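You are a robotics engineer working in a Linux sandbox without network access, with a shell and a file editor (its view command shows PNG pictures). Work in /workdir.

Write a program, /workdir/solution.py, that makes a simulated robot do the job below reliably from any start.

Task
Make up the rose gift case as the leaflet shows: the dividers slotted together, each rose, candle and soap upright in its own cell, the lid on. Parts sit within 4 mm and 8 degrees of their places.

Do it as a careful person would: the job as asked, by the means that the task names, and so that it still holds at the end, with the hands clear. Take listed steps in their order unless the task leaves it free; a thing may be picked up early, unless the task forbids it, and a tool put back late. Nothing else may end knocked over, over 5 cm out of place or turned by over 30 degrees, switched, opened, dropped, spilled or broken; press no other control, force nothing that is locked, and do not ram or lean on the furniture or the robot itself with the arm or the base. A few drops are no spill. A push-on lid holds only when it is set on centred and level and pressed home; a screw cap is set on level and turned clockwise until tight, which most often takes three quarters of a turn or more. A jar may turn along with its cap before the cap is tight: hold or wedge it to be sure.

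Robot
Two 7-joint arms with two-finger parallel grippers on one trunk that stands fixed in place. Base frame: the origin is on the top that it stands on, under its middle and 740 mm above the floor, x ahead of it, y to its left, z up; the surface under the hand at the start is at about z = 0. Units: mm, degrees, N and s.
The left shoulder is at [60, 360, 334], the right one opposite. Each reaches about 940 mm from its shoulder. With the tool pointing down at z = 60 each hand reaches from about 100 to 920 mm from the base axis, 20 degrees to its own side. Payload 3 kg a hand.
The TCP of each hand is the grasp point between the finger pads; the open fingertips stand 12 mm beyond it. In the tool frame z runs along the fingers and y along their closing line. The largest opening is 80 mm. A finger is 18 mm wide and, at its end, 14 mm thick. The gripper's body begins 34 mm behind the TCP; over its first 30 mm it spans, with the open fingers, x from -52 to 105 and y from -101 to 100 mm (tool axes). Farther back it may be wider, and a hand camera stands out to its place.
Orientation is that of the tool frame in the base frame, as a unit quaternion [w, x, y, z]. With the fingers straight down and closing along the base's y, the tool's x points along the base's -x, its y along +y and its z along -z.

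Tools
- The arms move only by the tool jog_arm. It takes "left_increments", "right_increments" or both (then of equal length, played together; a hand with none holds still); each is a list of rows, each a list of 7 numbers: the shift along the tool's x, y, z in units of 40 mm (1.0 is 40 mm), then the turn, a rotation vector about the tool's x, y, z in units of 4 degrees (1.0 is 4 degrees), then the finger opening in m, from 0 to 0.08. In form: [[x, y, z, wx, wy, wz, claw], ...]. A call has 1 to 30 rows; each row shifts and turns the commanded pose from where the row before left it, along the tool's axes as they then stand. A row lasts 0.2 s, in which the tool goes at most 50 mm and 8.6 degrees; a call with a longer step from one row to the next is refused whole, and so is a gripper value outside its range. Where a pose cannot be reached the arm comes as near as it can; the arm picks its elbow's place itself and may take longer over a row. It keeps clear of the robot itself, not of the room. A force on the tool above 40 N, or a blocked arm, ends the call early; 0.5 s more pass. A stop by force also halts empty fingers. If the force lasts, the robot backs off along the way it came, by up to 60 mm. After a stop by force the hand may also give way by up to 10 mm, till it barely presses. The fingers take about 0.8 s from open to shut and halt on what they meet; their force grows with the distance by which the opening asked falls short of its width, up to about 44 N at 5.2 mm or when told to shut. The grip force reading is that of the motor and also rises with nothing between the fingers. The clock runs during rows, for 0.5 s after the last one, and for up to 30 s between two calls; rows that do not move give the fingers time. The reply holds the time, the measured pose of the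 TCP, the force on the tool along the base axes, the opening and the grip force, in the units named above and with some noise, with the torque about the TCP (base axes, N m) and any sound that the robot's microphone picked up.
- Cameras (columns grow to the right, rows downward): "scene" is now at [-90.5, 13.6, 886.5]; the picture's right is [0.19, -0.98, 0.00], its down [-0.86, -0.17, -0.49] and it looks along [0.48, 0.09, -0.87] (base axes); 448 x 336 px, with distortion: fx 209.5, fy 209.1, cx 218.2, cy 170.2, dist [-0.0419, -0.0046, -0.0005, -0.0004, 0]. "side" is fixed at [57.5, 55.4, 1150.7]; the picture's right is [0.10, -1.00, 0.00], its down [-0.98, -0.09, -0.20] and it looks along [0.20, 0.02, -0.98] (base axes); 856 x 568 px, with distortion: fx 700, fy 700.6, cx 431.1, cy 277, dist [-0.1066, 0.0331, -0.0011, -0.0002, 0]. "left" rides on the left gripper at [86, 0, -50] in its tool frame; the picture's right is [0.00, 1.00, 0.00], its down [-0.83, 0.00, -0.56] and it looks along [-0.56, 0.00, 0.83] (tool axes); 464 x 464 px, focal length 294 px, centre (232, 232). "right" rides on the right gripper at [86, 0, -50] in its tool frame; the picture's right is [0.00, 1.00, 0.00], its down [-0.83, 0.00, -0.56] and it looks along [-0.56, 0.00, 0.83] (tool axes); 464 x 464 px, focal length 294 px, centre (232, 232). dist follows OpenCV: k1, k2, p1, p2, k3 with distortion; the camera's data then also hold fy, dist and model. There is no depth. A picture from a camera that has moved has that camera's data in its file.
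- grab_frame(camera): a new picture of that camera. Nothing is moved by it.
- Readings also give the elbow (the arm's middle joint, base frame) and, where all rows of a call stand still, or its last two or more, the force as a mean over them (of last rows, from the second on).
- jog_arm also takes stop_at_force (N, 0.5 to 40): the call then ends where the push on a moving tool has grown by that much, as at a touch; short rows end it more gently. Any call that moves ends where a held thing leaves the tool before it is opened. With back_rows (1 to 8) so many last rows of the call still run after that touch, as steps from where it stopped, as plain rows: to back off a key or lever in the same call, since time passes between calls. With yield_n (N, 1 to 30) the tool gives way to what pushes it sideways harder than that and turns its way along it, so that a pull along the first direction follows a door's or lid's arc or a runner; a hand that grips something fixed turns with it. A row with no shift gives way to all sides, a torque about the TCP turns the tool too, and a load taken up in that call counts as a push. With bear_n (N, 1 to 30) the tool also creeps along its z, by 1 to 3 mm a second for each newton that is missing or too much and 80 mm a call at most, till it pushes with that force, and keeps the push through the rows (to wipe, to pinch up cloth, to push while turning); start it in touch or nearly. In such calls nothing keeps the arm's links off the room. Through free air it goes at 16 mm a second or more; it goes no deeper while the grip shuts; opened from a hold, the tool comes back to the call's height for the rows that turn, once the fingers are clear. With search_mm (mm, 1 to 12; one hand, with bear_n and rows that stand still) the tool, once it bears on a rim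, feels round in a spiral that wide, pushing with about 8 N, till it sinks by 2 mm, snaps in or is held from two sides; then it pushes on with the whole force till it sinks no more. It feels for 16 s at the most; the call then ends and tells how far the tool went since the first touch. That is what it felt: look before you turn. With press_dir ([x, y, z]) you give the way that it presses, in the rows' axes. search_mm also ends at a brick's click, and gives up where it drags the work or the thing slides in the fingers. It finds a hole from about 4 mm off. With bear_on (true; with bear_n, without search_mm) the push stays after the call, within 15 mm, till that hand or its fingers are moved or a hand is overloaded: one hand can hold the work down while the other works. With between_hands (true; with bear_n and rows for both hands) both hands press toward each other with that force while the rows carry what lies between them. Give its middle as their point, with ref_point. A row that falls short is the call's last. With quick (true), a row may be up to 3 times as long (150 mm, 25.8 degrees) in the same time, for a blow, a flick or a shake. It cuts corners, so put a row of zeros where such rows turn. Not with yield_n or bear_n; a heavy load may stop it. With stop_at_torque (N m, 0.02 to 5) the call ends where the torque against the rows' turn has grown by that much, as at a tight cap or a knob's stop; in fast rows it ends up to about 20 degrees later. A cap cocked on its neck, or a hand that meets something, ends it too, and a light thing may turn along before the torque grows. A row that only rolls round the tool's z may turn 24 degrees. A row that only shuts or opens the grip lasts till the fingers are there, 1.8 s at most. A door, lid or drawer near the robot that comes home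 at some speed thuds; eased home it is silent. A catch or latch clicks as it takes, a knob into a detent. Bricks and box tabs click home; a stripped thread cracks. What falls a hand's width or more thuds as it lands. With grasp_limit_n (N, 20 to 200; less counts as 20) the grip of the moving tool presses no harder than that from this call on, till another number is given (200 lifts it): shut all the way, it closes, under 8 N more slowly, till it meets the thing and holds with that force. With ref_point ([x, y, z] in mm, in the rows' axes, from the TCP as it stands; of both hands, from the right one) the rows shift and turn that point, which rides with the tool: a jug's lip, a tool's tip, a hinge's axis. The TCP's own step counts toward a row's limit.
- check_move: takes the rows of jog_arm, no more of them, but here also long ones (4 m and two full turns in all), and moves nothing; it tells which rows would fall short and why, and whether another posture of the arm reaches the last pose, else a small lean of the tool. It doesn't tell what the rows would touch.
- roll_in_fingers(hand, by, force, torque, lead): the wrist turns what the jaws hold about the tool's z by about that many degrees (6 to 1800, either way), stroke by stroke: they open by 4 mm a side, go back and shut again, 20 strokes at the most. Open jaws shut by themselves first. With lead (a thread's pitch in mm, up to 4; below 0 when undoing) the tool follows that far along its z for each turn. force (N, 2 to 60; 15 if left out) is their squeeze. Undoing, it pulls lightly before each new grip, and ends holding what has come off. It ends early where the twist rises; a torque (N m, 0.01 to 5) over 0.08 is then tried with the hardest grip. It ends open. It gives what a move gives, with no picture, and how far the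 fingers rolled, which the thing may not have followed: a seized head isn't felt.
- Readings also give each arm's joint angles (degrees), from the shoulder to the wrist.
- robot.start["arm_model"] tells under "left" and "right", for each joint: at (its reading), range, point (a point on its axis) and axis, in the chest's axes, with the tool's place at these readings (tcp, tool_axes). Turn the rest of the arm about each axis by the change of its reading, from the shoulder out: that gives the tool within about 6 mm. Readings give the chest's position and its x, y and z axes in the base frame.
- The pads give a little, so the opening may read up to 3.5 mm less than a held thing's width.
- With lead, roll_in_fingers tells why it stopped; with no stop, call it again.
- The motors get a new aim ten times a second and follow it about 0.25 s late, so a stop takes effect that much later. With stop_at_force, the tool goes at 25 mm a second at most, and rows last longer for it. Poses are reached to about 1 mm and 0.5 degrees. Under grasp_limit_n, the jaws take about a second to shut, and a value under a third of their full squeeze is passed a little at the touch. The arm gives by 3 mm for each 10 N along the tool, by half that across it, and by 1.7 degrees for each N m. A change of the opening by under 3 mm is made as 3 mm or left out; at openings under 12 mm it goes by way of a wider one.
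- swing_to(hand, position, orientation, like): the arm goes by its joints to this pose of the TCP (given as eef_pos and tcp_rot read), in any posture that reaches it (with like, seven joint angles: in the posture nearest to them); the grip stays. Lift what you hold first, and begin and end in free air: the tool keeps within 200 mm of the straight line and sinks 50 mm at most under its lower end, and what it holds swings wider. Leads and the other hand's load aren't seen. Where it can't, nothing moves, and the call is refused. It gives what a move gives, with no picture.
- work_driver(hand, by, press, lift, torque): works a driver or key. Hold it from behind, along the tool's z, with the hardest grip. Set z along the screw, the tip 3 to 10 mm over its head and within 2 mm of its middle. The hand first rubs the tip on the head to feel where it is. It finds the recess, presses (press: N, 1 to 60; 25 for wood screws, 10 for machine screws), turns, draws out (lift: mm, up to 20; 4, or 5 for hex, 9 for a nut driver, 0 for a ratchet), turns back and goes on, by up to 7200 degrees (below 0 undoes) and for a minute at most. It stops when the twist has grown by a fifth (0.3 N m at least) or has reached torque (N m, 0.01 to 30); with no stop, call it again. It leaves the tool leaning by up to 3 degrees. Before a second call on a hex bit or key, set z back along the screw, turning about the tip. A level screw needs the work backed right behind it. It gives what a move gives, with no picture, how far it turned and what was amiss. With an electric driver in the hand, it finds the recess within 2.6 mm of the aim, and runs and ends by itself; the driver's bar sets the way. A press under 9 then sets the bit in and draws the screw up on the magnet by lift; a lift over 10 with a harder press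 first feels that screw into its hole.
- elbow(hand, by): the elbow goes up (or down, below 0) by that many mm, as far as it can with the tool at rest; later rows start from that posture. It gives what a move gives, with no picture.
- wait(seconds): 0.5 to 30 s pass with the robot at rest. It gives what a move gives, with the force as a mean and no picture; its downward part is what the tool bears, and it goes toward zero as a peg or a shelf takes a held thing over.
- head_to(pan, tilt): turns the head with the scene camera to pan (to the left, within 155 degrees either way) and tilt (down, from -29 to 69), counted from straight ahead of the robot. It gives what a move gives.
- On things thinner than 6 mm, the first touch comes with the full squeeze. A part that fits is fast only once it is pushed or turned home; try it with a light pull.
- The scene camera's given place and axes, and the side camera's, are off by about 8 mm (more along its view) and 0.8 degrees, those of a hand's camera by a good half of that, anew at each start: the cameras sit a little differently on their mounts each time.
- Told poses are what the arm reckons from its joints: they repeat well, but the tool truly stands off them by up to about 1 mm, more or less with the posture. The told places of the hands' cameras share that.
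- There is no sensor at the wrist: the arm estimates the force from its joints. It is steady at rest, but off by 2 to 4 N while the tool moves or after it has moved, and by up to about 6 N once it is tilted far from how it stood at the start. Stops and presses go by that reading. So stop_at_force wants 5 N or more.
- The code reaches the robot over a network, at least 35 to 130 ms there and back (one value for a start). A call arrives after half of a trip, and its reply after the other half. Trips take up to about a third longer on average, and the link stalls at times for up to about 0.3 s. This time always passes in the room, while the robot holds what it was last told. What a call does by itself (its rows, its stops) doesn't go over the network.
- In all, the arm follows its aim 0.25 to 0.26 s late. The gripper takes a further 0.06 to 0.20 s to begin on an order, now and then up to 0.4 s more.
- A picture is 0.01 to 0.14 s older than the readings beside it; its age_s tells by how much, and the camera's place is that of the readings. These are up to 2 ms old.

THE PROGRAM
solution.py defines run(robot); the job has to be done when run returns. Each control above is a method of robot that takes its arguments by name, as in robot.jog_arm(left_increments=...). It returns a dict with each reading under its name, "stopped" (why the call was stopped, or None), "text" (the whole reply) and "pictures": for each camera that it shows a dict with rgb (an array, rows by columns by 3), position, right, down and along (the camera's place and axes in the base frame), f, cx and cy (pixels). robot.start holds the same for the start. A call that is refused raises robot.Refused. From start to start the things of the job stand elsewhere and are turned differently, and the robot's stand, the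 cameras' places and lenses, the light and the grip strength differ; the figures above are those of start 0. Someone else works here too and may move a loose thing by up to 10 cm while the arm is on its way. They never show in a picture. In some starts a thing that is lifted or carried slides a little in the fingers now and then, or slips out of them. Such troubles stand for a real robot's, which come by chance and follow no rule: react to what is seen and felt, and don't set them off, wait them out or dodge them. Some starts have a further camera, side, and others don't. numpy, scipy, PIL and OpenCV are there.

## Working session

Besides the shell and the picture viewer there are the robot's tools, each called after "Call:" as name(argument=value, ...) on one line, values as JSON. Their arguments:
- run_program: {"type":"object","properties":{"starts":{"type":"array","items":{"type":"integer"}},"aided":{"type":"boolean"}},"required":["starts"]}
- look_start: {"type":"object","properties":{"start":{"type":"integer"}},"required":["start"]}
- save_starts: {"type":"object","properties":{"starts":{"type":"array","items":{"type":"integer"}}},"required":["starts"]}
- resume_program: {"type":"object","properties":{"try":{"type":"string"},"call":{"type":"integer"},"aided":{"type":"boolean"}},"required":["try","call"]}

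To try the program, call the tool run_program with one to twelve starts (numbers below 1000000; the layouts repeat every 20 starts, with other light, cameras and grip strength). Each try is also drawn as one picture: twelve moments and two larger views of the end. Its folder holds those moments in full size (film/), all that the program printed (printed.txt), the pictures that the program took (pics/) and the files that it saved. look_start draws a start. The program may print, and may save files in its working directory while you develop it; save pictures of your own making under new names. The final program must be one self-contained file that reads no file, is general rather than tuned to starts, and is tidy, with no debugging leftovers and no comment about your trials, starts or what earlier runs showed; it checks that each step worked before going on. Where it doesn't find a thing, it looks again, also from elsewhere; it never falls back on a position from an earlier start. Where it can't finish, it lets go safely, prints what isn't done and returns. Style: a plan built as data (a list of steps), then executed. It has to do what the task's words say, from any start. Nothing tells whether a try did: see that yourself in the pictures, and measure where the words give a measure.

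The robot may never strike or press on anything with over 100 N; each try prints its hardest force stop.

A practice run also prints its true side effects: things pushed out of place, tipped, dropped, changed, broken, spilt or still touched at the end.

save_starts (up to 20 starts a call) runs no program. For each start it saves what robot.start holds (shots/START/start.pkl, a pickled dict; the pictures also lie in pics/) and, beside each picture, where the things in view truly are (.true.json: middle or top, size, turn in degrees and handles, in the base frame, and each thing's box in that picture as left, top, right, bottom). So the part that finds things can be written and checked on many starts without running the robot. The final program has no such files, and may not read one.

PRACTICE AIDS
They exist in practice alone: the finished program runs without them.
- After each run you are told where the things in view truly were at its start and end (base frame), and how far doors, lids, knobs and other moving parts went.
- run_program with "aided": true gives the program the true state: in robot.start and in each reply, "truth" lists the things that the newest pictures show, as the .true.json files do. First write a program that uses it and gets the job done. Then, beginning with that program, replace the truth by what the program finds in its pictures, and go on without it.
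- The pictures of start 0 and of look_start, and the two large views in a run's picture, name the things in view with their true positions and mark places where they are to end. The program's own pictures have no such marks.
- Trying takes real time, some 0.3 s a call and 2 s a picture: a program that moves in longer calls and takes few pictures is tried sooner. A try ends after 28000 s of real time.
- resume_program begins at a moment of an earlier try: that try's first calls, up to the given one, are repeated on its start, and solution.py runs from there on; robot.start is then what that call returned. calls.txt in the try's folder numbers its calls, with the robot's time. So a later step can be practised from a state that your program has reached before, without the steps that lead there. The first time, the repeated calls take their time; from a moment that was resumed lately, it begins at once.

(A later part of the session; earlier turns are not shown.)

```bash
cd /workdir; sed -n 1000,1450p clean.py
```

```text
        return 3 * chart.mean_over(blue, rim @ rot.T) - chart.mean_over(blue, np.vstack([inside, outside, outside])
                                                                         @ rot.T) * 3

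    return chart.best_places(rate, np.arange(0, 180, 3))[0][1]


def both_ways(frame):
    """A frame and the same turned by a quarter, as a rough look may mistake a box's length for its width."""
    return [frame, frame @ pose(rot=turn(2, 90))]


def fit_level(views, marks, frame, spread, reaches, hidden=()):
    """Shifts and turns a part in its own plane until its marks lie on the edges seen."""
    fit = fit_marks(views, 'blue', marks, lambda x, view: inverse(view.camera) @ frame @ level_change(x),
                    spread, reaches, hidden)
    return frame @ level_change(fit.values), fit


def fit_free(views, channel, marks, frame, spread, reaches, hidden=()):
    """As `fit_level`, but in all six ways that a part can move."""
    fit = fit_marks(views, channel, marks, lambda x, view: inverse(view.camera) @ frame @ small_pose(x),
                    spread, reaches, hidden)
    return frame @ small_pose(fit.values), fit


def best_fit(results):
    """Of some results that each end in a fit, the one with the most marks met."""
    return max(results, key=lambda result: result[-1].met.sum())


def refit_case(view, frame, hidden):
    """Where one close picture shows the case, or None if that is not within a few mm of a frame."""
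    found, fit = fit_free([view], 'blue', CASE_MARKS, frame, [20, 20, 0.3, 0.1, 0.1, 10], (8, 4, 3, 3), hidden)
    along = np.abs(CASE_MARKS[:, 3]) > 0.5
    share = min(fit.met[0, sides].sum() / (fit.shown[0, sides].sum() + 8) for sides in (along, ~along))
    return found if share > 0.5 and difference(found, frame)[0] < 6 else None


def fit_lens(views, guess):
    """The case's frame and the error of the camera's mounting, fitted together from a guess of that error; or None."""
    def seen(x, view):
        return inverse(view.told @ small_pose(guess + x[3:])) @ frame @ level_change(x)

    for each in views:
        each.camera = each.told @ small_pose(guess)
    for frame in both_ways(spot_case(views[:2])):
        fit = fit_marks(views, 'blue', CASE_MARKS, seen, [20, 20, 10, 6, 6, 10, 1, 1, 1], (14, 10, 7, 5, 3, 2, 2))
        if fit.shares().min() > 0.8:
            return frame @ level_change(fit.values), guess + fit.values[3:]
    return None


def pad_marks(opening):
    """The marks on the edges of the finger pads that the camera sees, in the tool's frame."""
    edge, marks = opening / 2 + 9.4, []
    for side in (1, -1):
        marks += [make_marks(line_points((9, side * edge, -3), (9, side * edge, 8), 0.6), UP, (0, -side, 0)),
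                  make_marks(line_points((9, side * (edge - 7), 10.1), (9, side * (edge - 1.5), 10.1), 0.3),
                             (0, 1, 0), -UP)]
    return np.vstack(marks)


def refine_lens(views):
    """The error of the camera's mounting, with what the case tells little of taken from where the fingers show."""
    view = copy(views[0])
    view.gray, view.free = np.mean([each.rgb.mean(2) for each in views], 0), np.ones_like(view.free)

    def change(x):
        return about(view.tool[:3, 3], pose(x[:3], turn(2, x[3])))

    fit = fit_marks([view], 'gray', pad_marks(view.width), lambda x, _: inverse(view.camera) @ change(x) @ view.tool,
                    [3, 3, 3, 2], (10, 6, 3, 2))
    lens = inverse(view.told) @ inverse(change(fit.values)) @ view.camera
    return np.r_[lens[:3, 3], rotation_vector(lens[:3, :3])] if fit.shares()[0] > 0.8 else view.arm.lens


def spot_leaflet(views):
    """Where the leaflet's foot is, by its edge against the table."""
    chart = Chart(4.0, high=(760.0, 800.0))
    paper, seen = chart.lay(views, lambda view: view.mask('white', 'wax', 'slate'), 0)
    paper = (paper - 0.5) * seen
    sheet = sheet_points((12, LEAFLET_HALF - 4), 0, 4)
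    beside = np.vstack([sheet_points((12, 10), 0, 4) + (16, side * (LEAFLET_HALF + 22), 0) for side in (1, -1)])

    def rate(rot):
        return (chart.mean_over(paper, (sheet + (14, 0, 0)) @ rot.T) - 0.2 * chart.mean_over(paper, beside @ rot.T)
                - chart.mean_over(paper, (sheet * (0.5, 1, 1) - (8, 0, 0)) @ rot.T))

    return chart.best_places(rate, np.arange(-20, 21, 2))[0]


def spot_lid(views, z):
    """Where the lid about is, by its gold frame and knob, if it stands at that height."""
    chart = Chart(3.0)
    ridges, _ = chart.lay(views, lambda view: cv2.blur(view.gold, (3, 3)) - cv2.blur(view.gold, (15, 15)), z + LID_TOP)
    gold, _ = chart.lay(views, lambda view: view.mask('gold'), z + KNOB_TOP - 5)
    knob = chart.mean_over(gold, sheet_points((6, 6), 0, 3))
    frame = ring_points(LID_FRAME, 0, 2)
    rating, place = chart.best_places(lambda rot: chart.mean_over(ridges.clip(-10, 20), frame @ rot.T) / 15 + knob,
                                      np.arange(0, 180, 3))[0]
    return rating, shifted(place, z * UP)


def fit_lid(views, heights, tilts):
    """The frame of the lid, if some pictures show it near one of some heights and tilts; else None."""
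    guesses = []
    for rating, rough in (spot_lid(views, z) for z in heights):
        if rating > 0.9 and all(view.shows(rough[:3, 3])[0] for view in views[:2]):
            guesses += [frame @ about(LID_TOP * UP, small_pose([0, 0, 0, *tilt, 0]))
                        for frame in both_ways(rough) for tilt in tilts]
    if not guesses:
        return None
    frame, fit = best_fit([fit_free(views, 'gold', LID_MARKS, guess, [10, 10, 6, 5, 5, 10], (11, 7, 4, 3, 2))
                           for guess in guesses])
    return frame if fit.met.sum() > max(0.5 * fit.shown.sum(), 150) else None


def fit_seated_lid(views, place):
    """The frame of the lid near its place on the case, if some pictures show its gold frame and knob; else None."""
    frame, fit = fit_free(views, 'gold', LID_MARKS, place, [6, 6, 10, 6, 6, 4], (12, 8, 4, 3, 2))
    knob = carry(frame, sheet_points((6, 6), KNOB_TOP - 7, 2))
    gold = np.mean([sample(view.mask('gold'), view.project(knob)) for view in views])
    return frame if gold > 0.4 and fit.shares().min() > 0.3 else None


def edge_marks(half):
    """The marks along a divider's top edge, up to some distance from its middle."""
    return make_marks(line_points((-half, 0, DIVIDER_HEIGHT), (half, 0, DIVIDER_HEIGHT), 2),
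                      (1, 0, 0), (0, 1, 0), DIVIDER_THICKNESS)


def spot_edges(views, z, hidden):
    """The rough frames of what may be dividers that stand at a height, by their bright top edges."""
    def ridges(view):
        crests = cv2.morphologyEx(np.log(view.blue + 10), cv2.MORPH_TOPHAT, np.ones((9, 9), np.uint8))
        return cv2.blur(np.minimum(crests, 0.5) * view.clear_of(hidden), (3, 3))

    chart, line = Chart(3.0, high=(600.0, 800.0)), line_points((-84, 0, 0), (84, 0, 0), 1)
    layer, _ = chart.lay(views, ridges, z + DIVIDER_HEIGHT)
    places = chart.best_places(lambda rot: chart.mean_over(layer, line @ rot.T), np.arange(0, 180, 3), count=12)
    return [shifted(frame, z * UP) for rating, frame in places if rating > 0.12]


def measure_divider(views, frame):
    """The divider whose top edge runs near a frame's x axis, if two pictures show all of it; else None."""
    frame = fit_free(views, 'blue', edge_marks(60), frame, [0.1, 10, 2, 0.01, 0.01, 5], (7, 4, 3))[0]
    frame, marks, lit = pose([*frame[:2, 3], ground_near(frame[2, 3])], turn(2, yaw_of(frame))), edge_marks(140), []
    for view in views:
        own, fit = fit_level([view], edge_marks(60), frame, [0.1, 3, 1], (4, 2))
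        if fit.met.mean() > 0.7:
            fit = fit_level([view], marks, own, [0.1, 0.3, 0.1], (2,))[1]
            lit.append(fit.met[0] - 0.5 * fit.shown[0])
    if len(lit) < 2:
        return None
    rating, kind, middle = max((np.mean(lit, 0)[np.abs(marks[:, 0] - middle) < half].sum(), kind, middle)
                               for kind, half in DIVIDERS.items() for middle in np.arange(-49.5, 50))
    return Thing(kind, frame @ pose((middle, 0, 0))) if 0.33 < rating / DIVIDERS[kind] else None


def near_end_shift(view, kind, frame, reach):
    """How far a divider that is seen edge on lies shifted along its length, or None if its end doesn't show."""
    eye = carry(inverse(frame), view.eye)
    end = np.sign(eye[0])
    outline_points = DIVIDER_END + (DIVIDERS[kind], 0)
    along, up = outline_points[np.argmax((outline_points[:, 0] - end * eye[0]) / (eye[2] - outline_points[:, 1]))]
    shifts, window = np.arange(-reach, reach, 0.2), 7
    points = np.array([[(end * (along + shift), across, up) for shift in shifts] for across in (0, -3, 3)])
    pixels = view.project(carry(frame, points))
    middle, left, right = np.where(sample(view.free, pixels) > 0.99, sample(view.gold, pixels), np.nan)
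    drops = [np.convolve(line, np.repeat([-1, 1], window) / window, 'valid')
             for line in (middle, (middle - np.maximum(left, right)).clip(0))]
    drops = np.nan_to_num(np.minimum(*drops))
    return end * (shifts[drops.argmax() + window] - 0.1) if drops.max() > 8 else None


def side_shift(view, kind, frame):
    """How far a divider that is seen edge on lies shifted to its side; 0 if too little of its top edge shows."""
    fit = fit_level([view], edge_marks(DIVIDERS[kind] - 4), frame, [0.1, 4, 0.01], (8, 4, 3))[1]
    return fit.values[1] if fit.met.sum() > 7 else 0.0


def refit_divider(view, kind, frame):
    """The frame of a standing divider that is seen edge on, and the share of its edge that was found."""
    frame, fit = fit_level([view], edge_marks(DIVIDERS[kind] - 4), frame, [0.1, 4, 2], (14, 8, 4, 3))
    shift = near_end_shift(view, kind, frame, 18)
    return frame @ pose((shift or 0, 0, 0)), fit.shares()[0]


def fit_sunk_divider(views, kind, seat, hidden):
    """The frame of a divider in or on its grooves, or None. Either of its ends may be stuck on the rim."""
    half, guesses = DIVIDERS[kind], []
    for lifts in ((0, 0), (10, 10), (25, 25), (25, 0), (0, 25)):
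        guesses.append(seat @ pose(np.mean(lifts) * UP, turn(1, np.degrees((lifts[0] - lifts[1]) / (2 * half)))))
    frame, fit = best_fit([fit_free(views, 'blue', edge_marks(half - 8), guess, [0.1, 2, 6, 0.1, 4, 1], (6, 3, 2),
                                    hidden) for guess in guesses])
    return frame if fit.shares().min() > 0.45 else None


# ---------------------------------------------------------------- fitting round parts

def spread_directions(count):
    heights = 1 - (np.arange(count) + 0.5) * 2 / count
    return turn(2, np.arange(count) * 137.508)[:, :, 0] * np.sqrt(1 - heights ** 2)[:, None] + heights[:, None] * UP


AXES = np.vstack([UP, spread_directions(900)])
STANDING_FIRST = 0.08 * (AXES[:, 2] < 1) + 0.15 * (AXES[:, 2] < -0.2)


def standing_along(axis, middle):
    """The frame of a round part with that axis and that middle."""
    rot = Rotation.align_vectors([axis], [UP])[0].as_matrix()
    return pose(middle - WAIST * axis, rot)


def outline(view, kind, middle, hidden=()):
    """Planes through the camera that touch a round part near a place: rows of a normal and an offset."""
    sight = middle - view.eye
    across = standing_along(unit(sight), middle)[:3, :2].T
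    rays, radii = turn(2, np.arange(0, 360, 6))[:, :2, 0], np.arange(0, 42, 0.4)
    pixels = view.project(middle + radii[:, None] * (rays @ across)[:, None])
    inside = sample(view.mask(*TINTS_OF[kind]), pixels)
    banded = sample(view.mask(*FOOT_TINTS[kind]), pixels)
    last = np.cumsum((inside + 2.5 * banded)[:, :-12] - 0.5, 1).argmax(1)
    others = view.mask(*{'red', 'purple', 'green'} - set(TINTS_OF[kind]))
    clear = sample(view.clear_of(hidden) * (1 - others), pixels) > 0.7
    each = np.arange(len(rays))
    good = (last > 15) & (last < len(radii) - 14) & clear[each, last] & clear[each, last + 7]
    good &= inside[each, last + 7] < 0.5
    extents = np.where(good, (radii[last] + 0.2) * (rays @ rays.T), -np.inf)
    farthest = extents.argmax(1)
    sure = (good & np.roll(good, 1) & np.roll(good, -1))[farthest] & (np.sum(rays * rays[farthest], 1) > 0.75)
    normals = unit(rays[sure] @ across * norm(sight) - extents.max(1)[sure, None] * unit(sight))
    return np.c_[normals, normals @ view.eye]


def overhang(kind, cosines, above=0.0):
    """How far a round part, above some height, reaches from its middle at these cosines to its axis."""
    heights, radii = PROFILES[kind].T
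    cosines = np.clip(cosines, -1, 1)[..., None]
    return ((np.maximum(heights, above) - WAIST) * cosines + radii * np.sqrt(1 - cosines ** 2)).max(-1)


def body_share(views, kind, frame):
    """How much of a round part's outline in sight, or of its well lit top, is filled with its body's tint."""
    points, shares = Thing(kind, frame).points(), []
    for part in (points, points[points[:, 2] > points[:, 2].max() - 9]):
        areas = [view.covered([part], 0) * view.free for view in views]
        filled = sum((area * view.mask(*BODY_TINTS[kind])).sum() for area, view in zip(areas, views))
        shares.append(filled / max(np.sum(areas), 1))
    return max(shares)


def side_share(views, kind, frame, z):
    """How much of a round part's side shows its body's tint at a height, or 0.5 if none of it is in sight."""
    shares = [0.5]
    normals = circle_points(1, 0, 24) @ frame[:3, :3].T
    points = carry(frame, z * UP) + normals * np.interp(z, *PROFILES[kind].T)
    for view in views:
        facing = view.shows(points) & (np.sum(unit(view.eye - points) * normals, 1) > 0.35)
        shares += list(sample(view.mask(*BODY_TINTS[kind]), view.project(points))[facing])
    return np.mean(shares)


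def fit_round(views, kind, middle, hidden, axis=None):
    """The frame of a round part near a place on the table or a mat, and its misfit in mm. Its axis may be known."""
    axes, bias = (AXES, STANDING_FIRST) if axis is None else (np.array([axis]), 0)
    shaded = 9.0 * bool(FOOT_TINTS[kind])  # so much of its foot may be missed
    frame, misfit = None, np.inf
    for _ in range(2):
        planes = np.vstack([outline(view, kind, middle, hidden) for view in views])
        count = len(planes)
        if count < 20:
            return None, np.inf
        planes = np.vstack([planes] + [(0, 0, -1, 0)] * 6)
        normals, room = planes[:, :3], planes[:, 3] - planes[:, :3] @ middle
        most = overhang(kind, axes @ normals.T)
        least = overhang(kind, axes @ normals.T, above=shaded)
        least[:, count:] = most[:, count:]
        most[:, count:] += MAT_TOP
        likeliest = np.where(np.arange(len(planes)) < count, most - 0.2 * (most - least), np.nan)
        shifts = np.zeros((len(axes), 3))
        for step in range(7):
            spans = room - shifts @ normals.T
            errors = spans - np.clip(spans, least, most)
            errors += 0.35 * np.nan_to_num(spans - errors - likeliest)
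            weights = 1 / (1 + errors ** 2 * (step > 0))
            weighted = weights[..., None] * normals
            shifts += np.linalg.solve(weighted.transpose(0, 2, 1) @ normals + 0.02 * np.eye(3),
                                      np.einsum('anj,an->aj', weighted, errors)[..., None])[..., 0]
        costs = bias - np.log(weights).mean(1)
        rated = []
        for k in distinct(axes, costs):
            frame = standing_along(axes[k], middle + shifts[k])
            banded = side_share(views, kind, frame, 8) - side_share(views, kind, frame, 28)
            rated.append((costs[k] + 0.3 * banded * bool(FOOT_TINTS[kind]), k))
        best = min(rated)[1]
        middle = middle + shifts[best]
        frame, misfit = standing_along(axes[best], middle), np.percentile(np.abs(errors[best]), 75)
    return frame, misfit


def distinct(axes, costs, count=4):
    """The cheapest axes that lie well apart."""
    costs, found = costs.copy(), []
    while len(found) < count and np.isfinite(costs).any():
        found.append(costs.argmin())
        costs[axes @ axes[found[-1]] > 0.8] = np.inf
    return found


RINGS = {  # seen from above: the outline's height, radius and raggedness, the weight of rings within, the least rating
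    'candle': (38.5, 19.3, 0.6, 0, 0.6), 'soap': (27, 21.2, 1.0, 0, 0.5),
    'red rose': (32, 19.4, 1.2, 0, 0.5), 'white rose': (32, 19.8, 1.2, 0.6, 0.29)}


def fit_in_cell(view, kind, place):
    """The frame of a round part that stands upright near a place, by a picture from about above; or None."""
    z, radius, ragged, within, least = RINGS[kind]
    steps = np.arange(-80, 81) * 0.4
    grid = np.stack(np.meshgrid(steps, steps, z), -1)[:, :, 0]
    pixels, radii = view.project(carry(place, grid)), norm(grid[..., :2])
    tinted = cv2.GaussianBlur(sample(view.mask(*BODY_TINTS[kind]), pixels), (0, 0), 3)
    image = np.log(sample(view.rgb, pixels) + 8) if 'white' in BODY_TINTS[kind] else tinted[..., None]
    slopes = edge_field(image)
    rim, inner = np.exp(-0.5 * ((radii - radius) / ragged) ** 2), ((radii > 3) & (radii < 17)) / (radii + 1)
    rings = ((1 - within) * rim / rim.sum() + within * inner / inner.sum()) * np.exp(
        2j * np.arctan2(grid[..., 1], grid[..., 0]))
    rating = sum(cv2.filter2D(part(slopes), -1, part(rings)) for part in (np.real, np.imag)) * (radii < 12)
    best = np.unravel_index(rating.argmax(), rating.shape)
    filled = np.maximum(tinted, sample(view.rgb, pixels).max(-1) < BLACK)[norm(grid - grid[best]) < 15].mean()
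    return place @ pose(grid[best] * (1, 1, 0)) if rating[best] > least and filled > 0.6 else None


def spot_rounds(views, kind, hidden, room):
    """The rough middles of the round parts of about a kind's tint that some views show past some solids."""
    chart = Chart(3.0, (90.0, room[0, 1] + 30), room[1, :2] - 30)
    disc = np.vstack([circle_points(radius, 0, 12) for radius in (3, 7, 11, 14)])
    layer, _ = chart.lay(views, lambda view: view.mask(*TINTS_OF[kind]), WAIST + 10, hidden)
    rating = chart.mean_over(layer, disc) - 0.7 * chart.mean_over(layer, circle_points(36, 0, 40))
    return [frame[:3, 3] + (WAIST + 6) * UP
            for value, frame in chart.best_places(lambda _: rating, [0], count=7, apart=32) if value > 0.4]


def pale_kind(views, middle, hidden):
    """Whether a pale part is a candle, smooth with a gold band, or the white rose, creased with a green foot."""
    creases, foot = [0.0], 0.0
    for view in views:
        near = view.covered([middle + 30 * spread_directions(60)], 0) * view.clear_of(hidden) > 0
        light = np.log(view.blue + 10)
        pale = cv2.erode(view.mask('white', 'wax'), np.ones((5, 5), np.uint8)) > 0
        creases += list(np.abs(light - cv2.GaussianBlur(light, (0, 0), 1.5))[near & pale])
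        foot += (view.mask('green') - view.mask('gold'))[near].sum() / max(near.sum(), 1) / len(views)
    return 'white rose' if np.median(creases) + 0.2 * foot > 0.02 else 'candle'


# ---------------------------------------------------------------- finding a part that has fallen

class Clues:
    """What some pictures show of a kind of part past some solids: its tints, and the edges beside them."""

    def __init__(self, views, kind, hidden):
        self.views, self.images = views, []
        for view in views:
            field = edge_field(np.log(view.rgb + 8), 0.05)
            body, foot = view.mask(*BODY_TINTS[kind]), view.mask(*FOOT_TINTS[kind])
            field *= cv2.dilate(body + foot, np.ones((5, 5), np.uint8))
            layers = np.dstack([field.real, field.imag, body, foot, np.ones_like(body)])
            self.images.append(np.float32(layers * view.clear_of(hidden)[..., None]))

    def at(self, lines):
        """How much an edge runs along some lines, and the body's and the foot's tint there.

        `lines(view)` gives rows of points, their directions, and how well that view ought to show them."""
        total = due = 0
        for view, image in zip(self.views, self.images):
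            points, directions, weights = lines(view)
            pixels = view.project(points)
            across = unit(view.project(points + directions) - pixels) @ [1j, -1]
            values = sample(image, pixels)
            values[..., 1] = ((values[..., 0] - 1j * values[..., 1]) * across ** 2).real
            total, due = total + weights * values[..., 1:], due + weights
        return total[..., :3] / np.maximum(total[..., 3:], 0.7 * np.maximum(due, 0.5))

    def rate(self, pattern, frames):
        """How well a pattern agrees with the pictures in each of some frames."""
        ratings = []
        for some in np.array_split(frames, len(frames) // 2000 + 1):
            found = self.at(lambda view: lines_of(pattern, some, view.eye))
            ratings.append((found * pattern.reshape(-1, *pattern.shape[-2:])[0, :, 6:]).sum((1, 2)))
        return np.concatenate(ratings)

    def climb(self, pattern, frame, spread):
        """The best frame near some frame, with its rating; `spread` is the size of the first steps."""
        random, middle = np.random.default_rng(0), pattern[..., :3].reshape(-1, 3).mean(0) * UP
        for scale in np.geomspace(1, 0.1, 10):
            steps = random.normal(0, scale, (150, 6)) * spread * (random.random((150, 6)) < 0.5)
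            turns = Rotation.from_rotvec(steps[:, 3:], degrees=True).as_matrix()
            frames = np.vstack([[frame], frame @ about(middle, pose(steps[:, :3], turns))])
            ratings = self.rate(pattern, frames)
            frame = frames[ratings.argmax()]
        return ratings.max(), frame


def lines_of(pattern, frames, eye):
    """A pattern's points and directions in some frames, and how well an eye sees each of them.

    A round part has a pattern for each angle of view. Of a divider, what faces away or is seen edge on is hidden."""
    rots = frames[:, :3, :3]
    eyes = np.einsum('nij,ni->nj', rots, eye - frames[:, :3, 3])
    if pattern.ndim == 3:
        sights, weights = unit(eyes - WAIST * UP), 1
        rots = rots @ turn(2, bearing(sights.T))
        pattern = pattern[np.round(np.arccos(sights[:, 2]) / np.pi * (len(pattern) - 1)).astype(int)]
    else:
        sights = unit(eyes - DIVIDER_HEIGHT / 2 * UP)[:, None, 1:]
        sides = np.sign(pattern[:, 1:3] - (0, DIVIDER_HEIGHT / 2))
        weights = np.where(sides[:, 0] == 0, 3 * sights[..., 0] ** 2, 4 * (sights * sides).max(-1) - 0.5)
        weights = np.float32(weights.clip(0, 1))[..., None]
    rots = rots.transpose(0, 2, 1)
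    return pattern[..., :3] @ rots + frames[:, None, :3, 3], pattern[..., 3:6] @ rots, weights


def traits(xs, ys, zs, along=UP, edge=0.0, body=0.0, foot=0.0):
    """Rows of a pattern: a grid of points, the direction of an edge there, and what each clue counts for in all."""
    points = np.array(list(product(xs, ys, zs)), float)
    return np.c_[points, np.tile([*along, *np.divide([edge, body, foot], len(points))], (len(points), 1))]


def divider_pattern(kind):
    half, faces, lengthwise = DIVIDERS[kind], np.array([-0.5, 0.5]) * DIVIDER_THICKNESS, (1, 0, 0)
    slots, slotted, whole = ((CELL[0], (16, 21), (5, 10)) if kind == 'long divider' else (CELL[1], (5, 10), (16, 21)))
    slots = np.add.outer([-slots / 2, slots / 2], faces).ravel()
    return np.vstack([
        traits(np.linspace(5 - half, half - 5, 10), faces, (0, DIVIDER_HEIGHT), lengthwise, edge=0.6),
        traits((-half - 6, half + 6), faces, (0, DIVIDER_HEIGHT), lengthwise, edge=-0.15),
        traits((-half, half), (0,), (6, 13, 20), edge=0.2),
        traits(slots, (0,), slotted, edge=0.2), traits(slots, (0,), whole, edge=-0.1),
        traits((10 - half, -60, -45, -10, 10, 45, 60, half - 10), (0,), (13,), lengthwise, edge=-0.15, body=0.2)])


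def straight_edges(view):
    """The long straight edges in a picture, each as the lines of sight to its two ends."""
    gray = np.uint8(np.clip(80 * np.log(view.rgb + 8).mean(2) - 200, 0, 255))
    ends = np.reshape(cv2.createLineSegmentDetector().detect(gray)[0], (-1, 2, 2))
    ends = ends[norm(ends[:, 0] - ends[:, 1]) > 30]
    return np.insert((ends - view.centre) / view.focal, 2, 1, axis=2) @ view.camera[:3, :3].T


def low_lines(clues, count=30):
    """Frames whose x axes lie along the straight edges, low and about level, that several pictures agree on."""
```

```bash
cd /workdir; sed -n 1450,1830p clean.py
```

```text
    """Frames whose x axes lie along the straight edges, low and about level, that several pictures agree on."""
    lines = []
    for (first, sights), (second, others) in permutations([(view, straight_edges(view)) for view in clues.views], 2):
        normals = np.cross(others[:, 0], others[:, 1])
        depths = normals @ (second.eye - first.eye) / (sights @ normals.T + 1e-9)
        lines.append((first.eye + depths[..., None] * sights[:, :, None]).transpose(0, 2, 1, 3).reshape(-1, 2, 3))
    lines = np.vstack(lines)
    spans = lines[:, 1] - lines[:, 0]
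    lines = lines[(np.abs(lines[..., 2] - 35) < 38).all(1) & (np.abs(unit(spans)[:, 2]) < 0.45) & (norm(spans) < 195)]
    if not len(lines):
        raise Trouble('no straight edge is to be seen')
    middles, along, frames = lines.mean(1), unit(lines[:, 1] - lines[:, 0]), []
    points = np.linspace(lines[:, 0], lines[:, 1], 10, axis=1)
    ratings = clues.at(lambda _: (points, along[:, None], 1))[..., 0].mean(1)
    while not frames or len(frames) < count and ratings.max() > 0.4:
        k = ratings.argmax()
        across = unit(np.cross(UP, along[k]))
        frames.append(pose(middles[k], np.c_[along[k], across, np.cross(along[k], across)]))
        ratings[(norm(np.cross(lines - middles[k], along[k])).max(1) < 3) & (norm(middles - middles[k]) < 90)] = 0
    return frames


def spot_fallen_divider(views, kind, hidden):
    """The rating and the frame of what is most like a divider that may stand, lean or lie anyhow."""
    clues, pattern, guesses = Clues(views, kind, hidden), divider_pattern(kind), []
    around = np.array([pose((shift, 0, 0), turn(0, roll)) @ pose(-z * UP)
                       for shift, roll, z in product(range(-78, 80, 4), range(0, 360, 10), (0, DIVIDER_HEIGHT))])
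    for line in low_lines(clues):
        frames = line @ around
        frames = frames[(frames @ (*middle_of(kind), 1))[:, 2] > -2]
        ratings = clues.rate(pattern, frames)
        guesses.append((ratings.max(), frames[ratings.argmax()]))
    turned = about(middle_of(kind), pose(rot=turn(0, np.array([0, 180]))))
    return top_rated([clues.climb(pattern, frame, [2, 1.5, 1.5, 5, 1, 1])
                      for _, guess in top_rated(guesses)[:6] for frame in guess @ turned])[0]


def round_pattern(kind, angle, count=32):
    """A round part as it shows to an eye on the side of its x axis, at an angle to its z axis."""
    points = np.vstack([circle_points(radius, z, 48) for z, radius in PROFILES[kind]])
    seen = (points - WAIST * UP) @ turn(1, angle)
    flat = np.float32(seen[:, :2] / (220 - seen[:, 2:]))
    hull = np.pad(cv2.convexHull(flat, returnPoints=False).ravel(), (0, 1), 'wrap')
    run = np.r_[0, np.cumsum(norm(np.diff(flat[hull], axis=0)))]
    line = np.array([np.interp(np.linspace(0, run[-1], 3 * count), run, each) for each in points[hull].T]).T
    edge = np.c_[line[1::3], unit(line[2::3] - line[::3]), np.tile([0.8 / count, 0, 0], (count, 1))]
    inside = np.c_[0.7 * line[::6] + 0.3 * WAIST * UP, np.tile([*UP, 0, 0.4 / count, 0.4 / count], (count // 2, 1))]
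    band = (9, 13) if kind == 'candle' else (3, 8)
    return np.vstack([edge, inside, traits((np.interp(band[1], *PROFILES[kind].T),), (-6, 0, 6), band, foot=0.25),
                      traits((18,), (-8, 0, 8), (24, 32), foot=-0.25)])


def spot_fallen_round(views, kind, layers, hidden):
    """The rating and the frame of what is most like a round part with its middle in one of some layers of points."""
    clues, found = Clues(views, kind, hidden), []
    pattern = np.array([round_pattern(kind, angle) for angle in range(0, 181, 4)])
    for tilt, places in product((0, 30, 85, 180), layers):
        rots = turn(2, np.arange(0, 360, 30 if 0 < tilt < 180 else 360)) @ turn(0, tilt)
        frames = (pose(places[:, None], rots) @ pose(-WAIST * UP)).reshape(-1, 4, 4)
        found.append(clues.climb(pattern, frames[clues.rate(pattern, frames).argmax()], [2.5, 2.5, 2.5, 9, 9, 0]))
    rating, frame = top_rated(found)[0]

    def misfit(way_up):
        return min(fit_round(views, kind, carry(way_up, WAIST * UP), hidden, way_up[:3, 2])[1], 9) - 0.08 * way_up[2, 2]

    if not FOOT_TINTS[kind]:  # then only its outline tells its ends apart
        frame = min(frame, frame @ pose(PROFILES[kind][-1, 0] * UP, turn(0, 180)), key=misfit)
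    return rating, frame


# ---------------------------------------------------------------- what is known of the table

FEET = [np.vstack([circle_points(radius, z, 12) for z in (0, 330)]) + (x, y, 0)
        for x, y, radius in ((35, 360, 110), (35, -360, 110), (0, 0, 70))]


def at_rest(frame):
    """A round part's frame, set straight on the ground if it nearly is."""
    if tilt_of(frame) > 11:
        return frame
    x, y, z = carry(frame, (WAIST + 5) * UP)
    return pose([x, y, ground_near(z - WAIST - 5)])


class Scene:
    """The things on the table as they were last seen, and the looks that keep them up to date."""

    def __init__(self):
        self.things = []
        self.room = np.array([(-400.0, -640.0, 0.0), (690.0, 640.0, 2000.0)])
        self.chart = Chart(5.0)
        self.mat = np.zeros(self.chart.places.shape[:2], np.float32)
        self.wood = self.mat.copy()
        self.views = []  # the last pictures of loose things
        self.last_seen = {}  # for each kind, where a thing of it last went missing

    def all(self, *kinds):
        return [thing for thing in self.things if thing.kind in kinds]

    def one(self, kind):
        return next(iter(self.all(kind)), None)

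    def loose(self, *kinds):
        return [thing for thing in self.all(*kinds) if thing.step is None]

    def fallen(self):
        return [thing for thing in self.things if thing.fallen]

    def forget(self, thing):
        """Notes that a thing is no longer where it was."""
        self.things = [other for other in self.things if other is not thing]
        self.last_seen[thing.kind] = thing.middle() * (1, 1, 0)

    def put(self, kind, frame):
        """Notes where the only thing of a kind is; what stands in the case goes along with it."""
        thing = self.one(kind)
        if thing is None:
            self.things.append(Thing(kind, frame))
            return
        if frame[:3, 0] @ thing.frame[:3, 0] < 0:
            frame = frame @ pose(rot=turn(2, 180))
        if kind == 'case':
            for each in [other for other in self.things if other is not thing and self.in_case(other.middle())]:
                each.frame = frame @ inverse(thing.frame) @ each.frame
        thing.frame = frame

    def in_case(self, point):
        """Whether a point is in the case or over it."""
        return (np.abs(carry(inverse(self.one('case').frame), point)[:2]) < CASE_FOOT).all()

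    def clutter(self, *without):
        """Everything but some things; while the table is unknown, all the room that things may take up."""
        points = [thing.points() for thing in self.things if thing not in without]
        points.append(np.insert(self.chart.places[::2, ::2][self.mat[::2, ::2] > 0.5], 2, MAT_TOP, axis=1))
        if not self.one('leaflet'):
            points += [surface_points('leaflet') + (480, y, 0) for y in (-200, 200)]
        if not self.one('case') or not self.wood.any():
            points.append(sheet_points((220, 700), KNOB_TOP + MAT_TOP, 25) + (400, 0, 0))
        return Clutter(np.vstack(points), self.room)

    def solids(self, *kinds):
        return [solid for thing in self.all(*kinds) for solid in thing.solids()]

    def screens(self, kind):
        """The solids that may hide a round part or be mistaken for it; the case's floor can shine like a pale one."""
        if 'white' in BODY_TINTS[kind]:
            return [self.one('case').points()] + self.solids('lid', 'leaflet') + FEET
        return self.solids('case', 'leaflet') + [thing.points() for thing in self.all(*DIVIDERS) if thing.step]

    def free_places(self, thing, away_from):
        """Level poses for a thing with room around them, and more toward some points; and how much room each has."""
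        chart = self.chart

        def gaps_to(points):
            return cKDTree(points[points[:, 2] < 120, :2]).query(chart.places, distance_upper_bound=150)[0]

        gaps = gaps_to(np.vstack([other.points() for other in self.things if other is not thing] + FEET))
        free = (gaps > 28) & (gaps_to(away_from) > 40) & (np.abs(chart.places[..., 1]) < self.room[1, 1] - 60)
        usable = (chart.places[..., 0] > 270) & (chart.places[..., 0] < self.room[1, 0] - 160)
        usable &= (np.indices(usable.shape) % 5 == 0).all(0)
        frames, rooms = [], []
        for yaw in [0] if thing.kind in PROFILES else yaw_of(thing.frame) + np.array([0, 45, 90, 135]):
            foot = sheet_points(surface_points(thing.kind).max(0)[:2].clip(10) + 8, 0, 4) @ turn(2, yaw).T
            on_mat, bare = (chart.mean_over(layer, foot) > 0.97
                            for layer in (self.mat, np.float32(self.wood > 0.5) * (1 - self.mat)))
            fit = usable & (chart.mean_over(np.float32(free), foot) > 0.9999) & (on_mat | bare | (thing.kind == 'lid'))
            frames.append(pose(np.c_[chart.places[fit], MAT_TOP * on_mat[fit]], turn(2, yaw)))
            rooms.append(chart.mean_over(np.float32(gaps.clip(0, 130)), foot)[fit])
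        return np.concatenate(frames), np.concatenate(rooms)

    # ---- looks

    def views_of(self, arm, target, offsets, swerves=repeat(0)):
        """Pictures of a place from some offsets, as far as the arm gets there."""
        clutter = self.clutter()
        views = [arm.go_look(np.add(target, offset), target, clutter, swerve)
                 for offset, swerve in zip(offsets, swerves)]
        return [view for view in views if view]

    def pair_over(self, arm, target, height, apart, yaw=None):
        """Two pictures of a place from above, some way apart across a direction."""
        views, outward = [], turn(2, bearing(np.subtract(target, arm.chain.shoulder)) if yaw is None else yaw)
        offsets = [outward @ (x * apart, y * apart, height) for x, y in ((0, -0.5), (0, 0.5), (0.7, 0), (-0.7, 0))]
        offsets[:2] = sorted(offsets[:2], key=lambda offset: norm(target + offset - arm.tool[:3, 3]))
        while offsets and len(views) < 2:
            views += self.views_of(arm, target, [offsets.pop(0)])
        if len(views) < 2:
            raise Trouble(f'the {arm.name} hand cannot look at {np.round(target)}')
        return views

    def survey(self, arm, height=440):
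        """Pictures of an arm's half of the table."""
        return [view for y in (450, 240, 30) for view in self.views_of(arm, (350, arm.side * y, 0), [(30, 0, height)])]

    def calibrate(self, arm, survey):
        """Finds the case, and by it how the camera truly sits on the hand."""
        arm.cast = colour_cast(survey)
        rough = spot_case(survey)
        for height in (400, 480, 440):
            views = self.views_of(arm, rough[:3, 3] + CASE_TOP * UP,
                                  [(20, 0, 330), (30, 0, 200), (-10, -75, 215), (-75, 0, 165), (-10, 75, 215)],
                                  [0, 0, 90, 0, -90])
            guesses = arm.random.normal(0, [4, 4, 9, 0.3, 0.3, 0.3], (20 * (len(views) > 2), 6))
            for frame, arm.lens in filter(None, (fit_lens(views, guess) for guess in guesses)):
                self.put('case', frame)
                views[0].refresh()
                arm.lens = refine_lens(views)
                for view in survey:
                    view.refresh()
                return
            rough = spot_case(self.survey(arm, height)[1:])
        raise Trouble('the case is not to be seen')

    def track_case(self, views, hidden=()):
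        """Updates the case's place by some pictures and aligns them to it; returns whether they show it."""
        frames = [refit_case(view, self.one('case').frame, list(hidden) + self.solids(*PROFILES)) for view in views]
        if any(frame is None for frame in frames):
            return False
        self.put('case', pose(carry(frames[-1], CASE_TOP * UP) * (1, 1, 0), turn(2, yaw_of(frames[-1]))))
        for view, frame in zip(views, frames):
            view.align(frame, self.one('case').frame)
        return True

    def find_case(self, arm):
        """Looks for the case from above, where it was and farther off."""
        for height in (280, 430):
            views = self.pair_over(arm, self.one('case').frame[:3, 3], height, 110)
            frame, fit = best_fit([fit_level(views, CASE_MARKS, guess, [20, 20, 10], (12, 8, 4, 2, 2))
                                   for guess in both_ways(spot_case(views))])
            if fit.shares().min() > 0.55 and fit.met.sum() > 130:
                self.put('case', frame)
                return
        raise Trouble('the case is not to be seen')

    def inspect(self, arm, spot, height, apart):
        """Pictures of a spot in the case, each aligned by the rim: two some way apart, or one from straight above."""
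        for _ in range(2):
            case = self.one('case').frame
            views = [] if apart else self.views_of(arm, carry(case, spot), [height * UP])
            views = views or self.pair_over(arm, carry(case, spot), height, apart or 40, yaw_of(case) + 45)
            if self.track_case(views):
                return views
            self.find_case(arm)
        raise Trouble('the case does not stay in sight')

    def look_around(self, arm, target, yaw=None):
        """Looks at a place from above, notes what is there, and returns the loose things seen."""
        self.views = self.pair_over(arm, target, 280, 150, yaw)
        self.note_ground(self.views)
        return self.update(self.views)

    def look_closely(self, arm, thing):
        """Measures how a round part lies or leans."""
        self.views = self.views[-1:] + self.pair_over(arm, thing.middle(), 150, 170)
        layers = [thing.middle() * (1, 1, 0) + sheet_points((8, 8), z + WAIST, 4) for z in (0, MAT_TOP)]
        rating, frame = spot_fallen_round(self.views, thing.kind, layers, self.screens(thing.kind))
        if rating < 0.6:
            self.forget(thing)
            raise Trouble(f'the {thing.kind} cannot be made out')
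        thing.frame = at_rest(frame)

    def look_in_case(self, arm, kind):
        """Looks for a round part that has fallen into the case or onto it."""
        views, case = self.inspect(arm, CASE_TOP * UP, 230, 0), self.one('case')
        ways = turn(2, arm.random.uniform(0, 120) + np.array([0, 120, 240]))
        views += self.views_of(arm, carry(case.frame, CASE_TOP * UP), ways @ (110, 0, 200))
        alike = [other for other in PROFILES if set(TINTS_OF[other]) & set(TINTS_OF[kind])]
        layers = [carry(case.frame, sheet_points(CASE_RIM, z + WAIST, 8))
                  for z in (CASE_FLOOR, CASE_TOP, CASE_FLOOR + 2 * WAIST)]
        rating, frame = spot_fallen_round(views, kind, layers, self.solids(*alike))
        if rating > 0.65:
            self.things.append(Thing(kind, frame, fallen=True))

    def look_for_divider(self, arm, kind, spot):
        """Looks around a spot for a divider that may have fallen, and then closely at the likeliest one."""
        hidden, yaw = self.solids(*DIVIDERS, 'leaflet'), arm.random.uniform(0, 90)
        views = self.pair_over(arm, spot, 270, 240, yaw) + self.pair_over(arm, spot, 270, 240, yaw + 90)
        rating, frame = spot_fallen_divider(views, kind, hidden)
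        views += self.pair_over(arm, carry(frame, middle_of(kind)), 170, 220, yaw_of(frame))
        rating, frame = spot_fallen_divider(views, kind, hidden)
        if rating > 0.6:
            thing = Thing(kind, pose([*frame[:2, 3], ground_near(frame[2, 3])], turn(2, yaw_of(frame))))
            astray = norm(Thing(kind, frame).points() - thing.points()).max() > 4.5
            self.things.append(Thing(kind, frame, fallen=True) if astray or self.in_case(thing.middle()) else thing)

    # ---- what pictures tell

    def confirm(self, thing, view):
        """Refines a thing's place by a close picture; returns whether it still is there."""
        kind, frame, views = thing.kind, thing.frame, self.views + [view]
        if kind in DIVIDERS:
            frame, share = refit_divider(view, kind, frame)
            there = share > 0.4
        elif kind == 'lid':
            frame, fit = fit_free(views, 'gold', LID_MARKS, frame, [3, 3, 3, 2, 2, 3], (5, 3, 2))
            there = fit.shares()[-1] > 0.3
        else:
            frame, misfit = fit_round(views, kind, thing.middle(), self.screens(kind), frame[:3, 2])
            there = misfit < 2.5 and body_share([view], kind, frame) > 0.5 and difference(frame, thing.frame)[0] < 5
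            frame = there and at_rest(pose(frame[:3, 3], thing.frame[:3, :3]))
        if there:
            thing.frame = frame
        return there

    def measure_placed(self, kind, place, views):
        """The frame of a part that was set at a place in the case, or None if it is not to be seen there."""
        if kind in DIVIDERS:
            return fit_sunk_divider(views, kind, place, self.solids(*PROFILES))
        return fit_seated_lid(views, place) if kind == 'lid' else fit_in_cell(views[0], kind, place)

    def note_ground(self, views):
        """Notes where the mats are and where the table top is bare."""
        mat, seen = self.chart.lay(views, lambda view: cv2.medianBlur(view.mask('mat'), 5), MAT_TOP)
        wood, _ = self.chart.lay(views, lambda view: cv2.medianBlur(view.mask('wood'), 5), 0)
        mat = cv2.morphologyEx(np.float32(mat > 0.5), cv2.MORPH_OPEN, np.ones((3, 3), np.uint8))
        mat = cv2.morphologyEx(mat, cv2.MORPH_CLOSE, np.ones((13, 13), np.uint8))
        self.mat, self.wood = np.where(seen > 0.5, mat, self.mat), np.where(seen > 0.5, wood, self.wood)

    def note_room(self):
        """Lets the arms go as far sideways as the table was seen to reach."""
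        wide = np.flatnonzero((self.wood > 0.7).sum(0) > 12)
        ends = self.chart.places[0, wide[[0, -1]], 1]
        self.room[:, 1] = min(ends[0] + 10, self.room[0, 1]), max(ends[1] - 10, self.room[1, 1])

    def note_table(self, surveys):
        """Notes the leaflet and the loose things, by each arm's pictures of its half of the table."""
        rating, frame = spot_leaflet(sum(surveys, []))
        if rating > 0.6:
            self.put('leaflet', frame)
        for views in surveys:
            self.update(views)

    def update(self, views):
        """Notes the loose things that some pictures show; returns them."""
        return self.note_lid(views) + self.note_dividers(views) + self.note_rounds(views)

    def note_lid(self, views):
        missed = 'lid' in self.last_seen and all(lid.fallen for lid in self.all('lid'))
        if missed:
            frame = fit_lid(views, (MAT_TOP, 24, 40), ((0, 0), (9, 0), (-9, 0), (0, 9), (0, -9)))
        else:
            frame = fit_lid(views, (MAT_TOP,), ((0, 0),))
        if frame is None or frame[2, 3] < -5 or self.in_case(frame[:3, 3]) and not missed:
            return []
        self.put('lid', frame)
        self.one('lid').fallen = missed and (self.in_case(frame[:3, 3])
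                                             or carry(frame, corners(LID_SIDES))[:, 2].max() > 16)
        return self.all('lid')

    def note_dividers(self, views):
        if sum(thing.step is not None for thing in self.all(*DIVIDERS)) == 4:
            return []
        found = []
        for rough in spot_edges(views, MAT_TOP, [self.one('case').points()] + self.solids('lid', 'leaflet')):
            if all((np.abs(carry(inverse(other.frame), rough[:3, 3])[:2]) > (150, 15)).any() for other in found):
                found += filter(None, [measure_divider(views, rough)])
        for thing in self.loose(*DIVIDERS):
            fit = fit_level(views, edge_marks(80), thing.frame, [0.1, 3, 1], (4, 2))[1]
            if fit.shown.mean() > 0.8 and fit.met.sum() < 0.3 * fit.shown.sum():
                self.forget(thing)
        return self.replace(found, DIVIDERS)

    def note_rounds(self, views):
        for thing in self.loose(*PROFILES):
            in_sight = [view for view in views if view.shows(thing.points()).all()]
            if in_sight and body_share(in_sight, thing.kind, thing.frame) < 0.15:
                self.forget(thing)
        found = []
        for tint in ('red rose', 'soap', 'white rose'):
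            hidden = self.screens(tint)
            for middle in spot_rounds(views, tint, hidden, self.room):
                kind = pale_kind(views, middle, hidden) if tint == 'white rose' else tint
                known = [thing for thing in self.all(*PROFILES) if norm((thing.middle() - middle)[:2]) < 22]
                in_sight = [view for view in views if view.shows(middle)[0]]
                if self.in_case(middle) or len(in_sight) < 1 + bool(known):
                    continue
                frame, misfit = fit_round(in_sight, kind, middle, hidden)
                if misfit < 2.5 and body_share(in_sight, kind, frame) > 0.25 and not self.in_case(frame[:3, 3]):
                    found.append(Thing(kind, at_rest(frame)))
        return self.replace(found, PROFILES)
```

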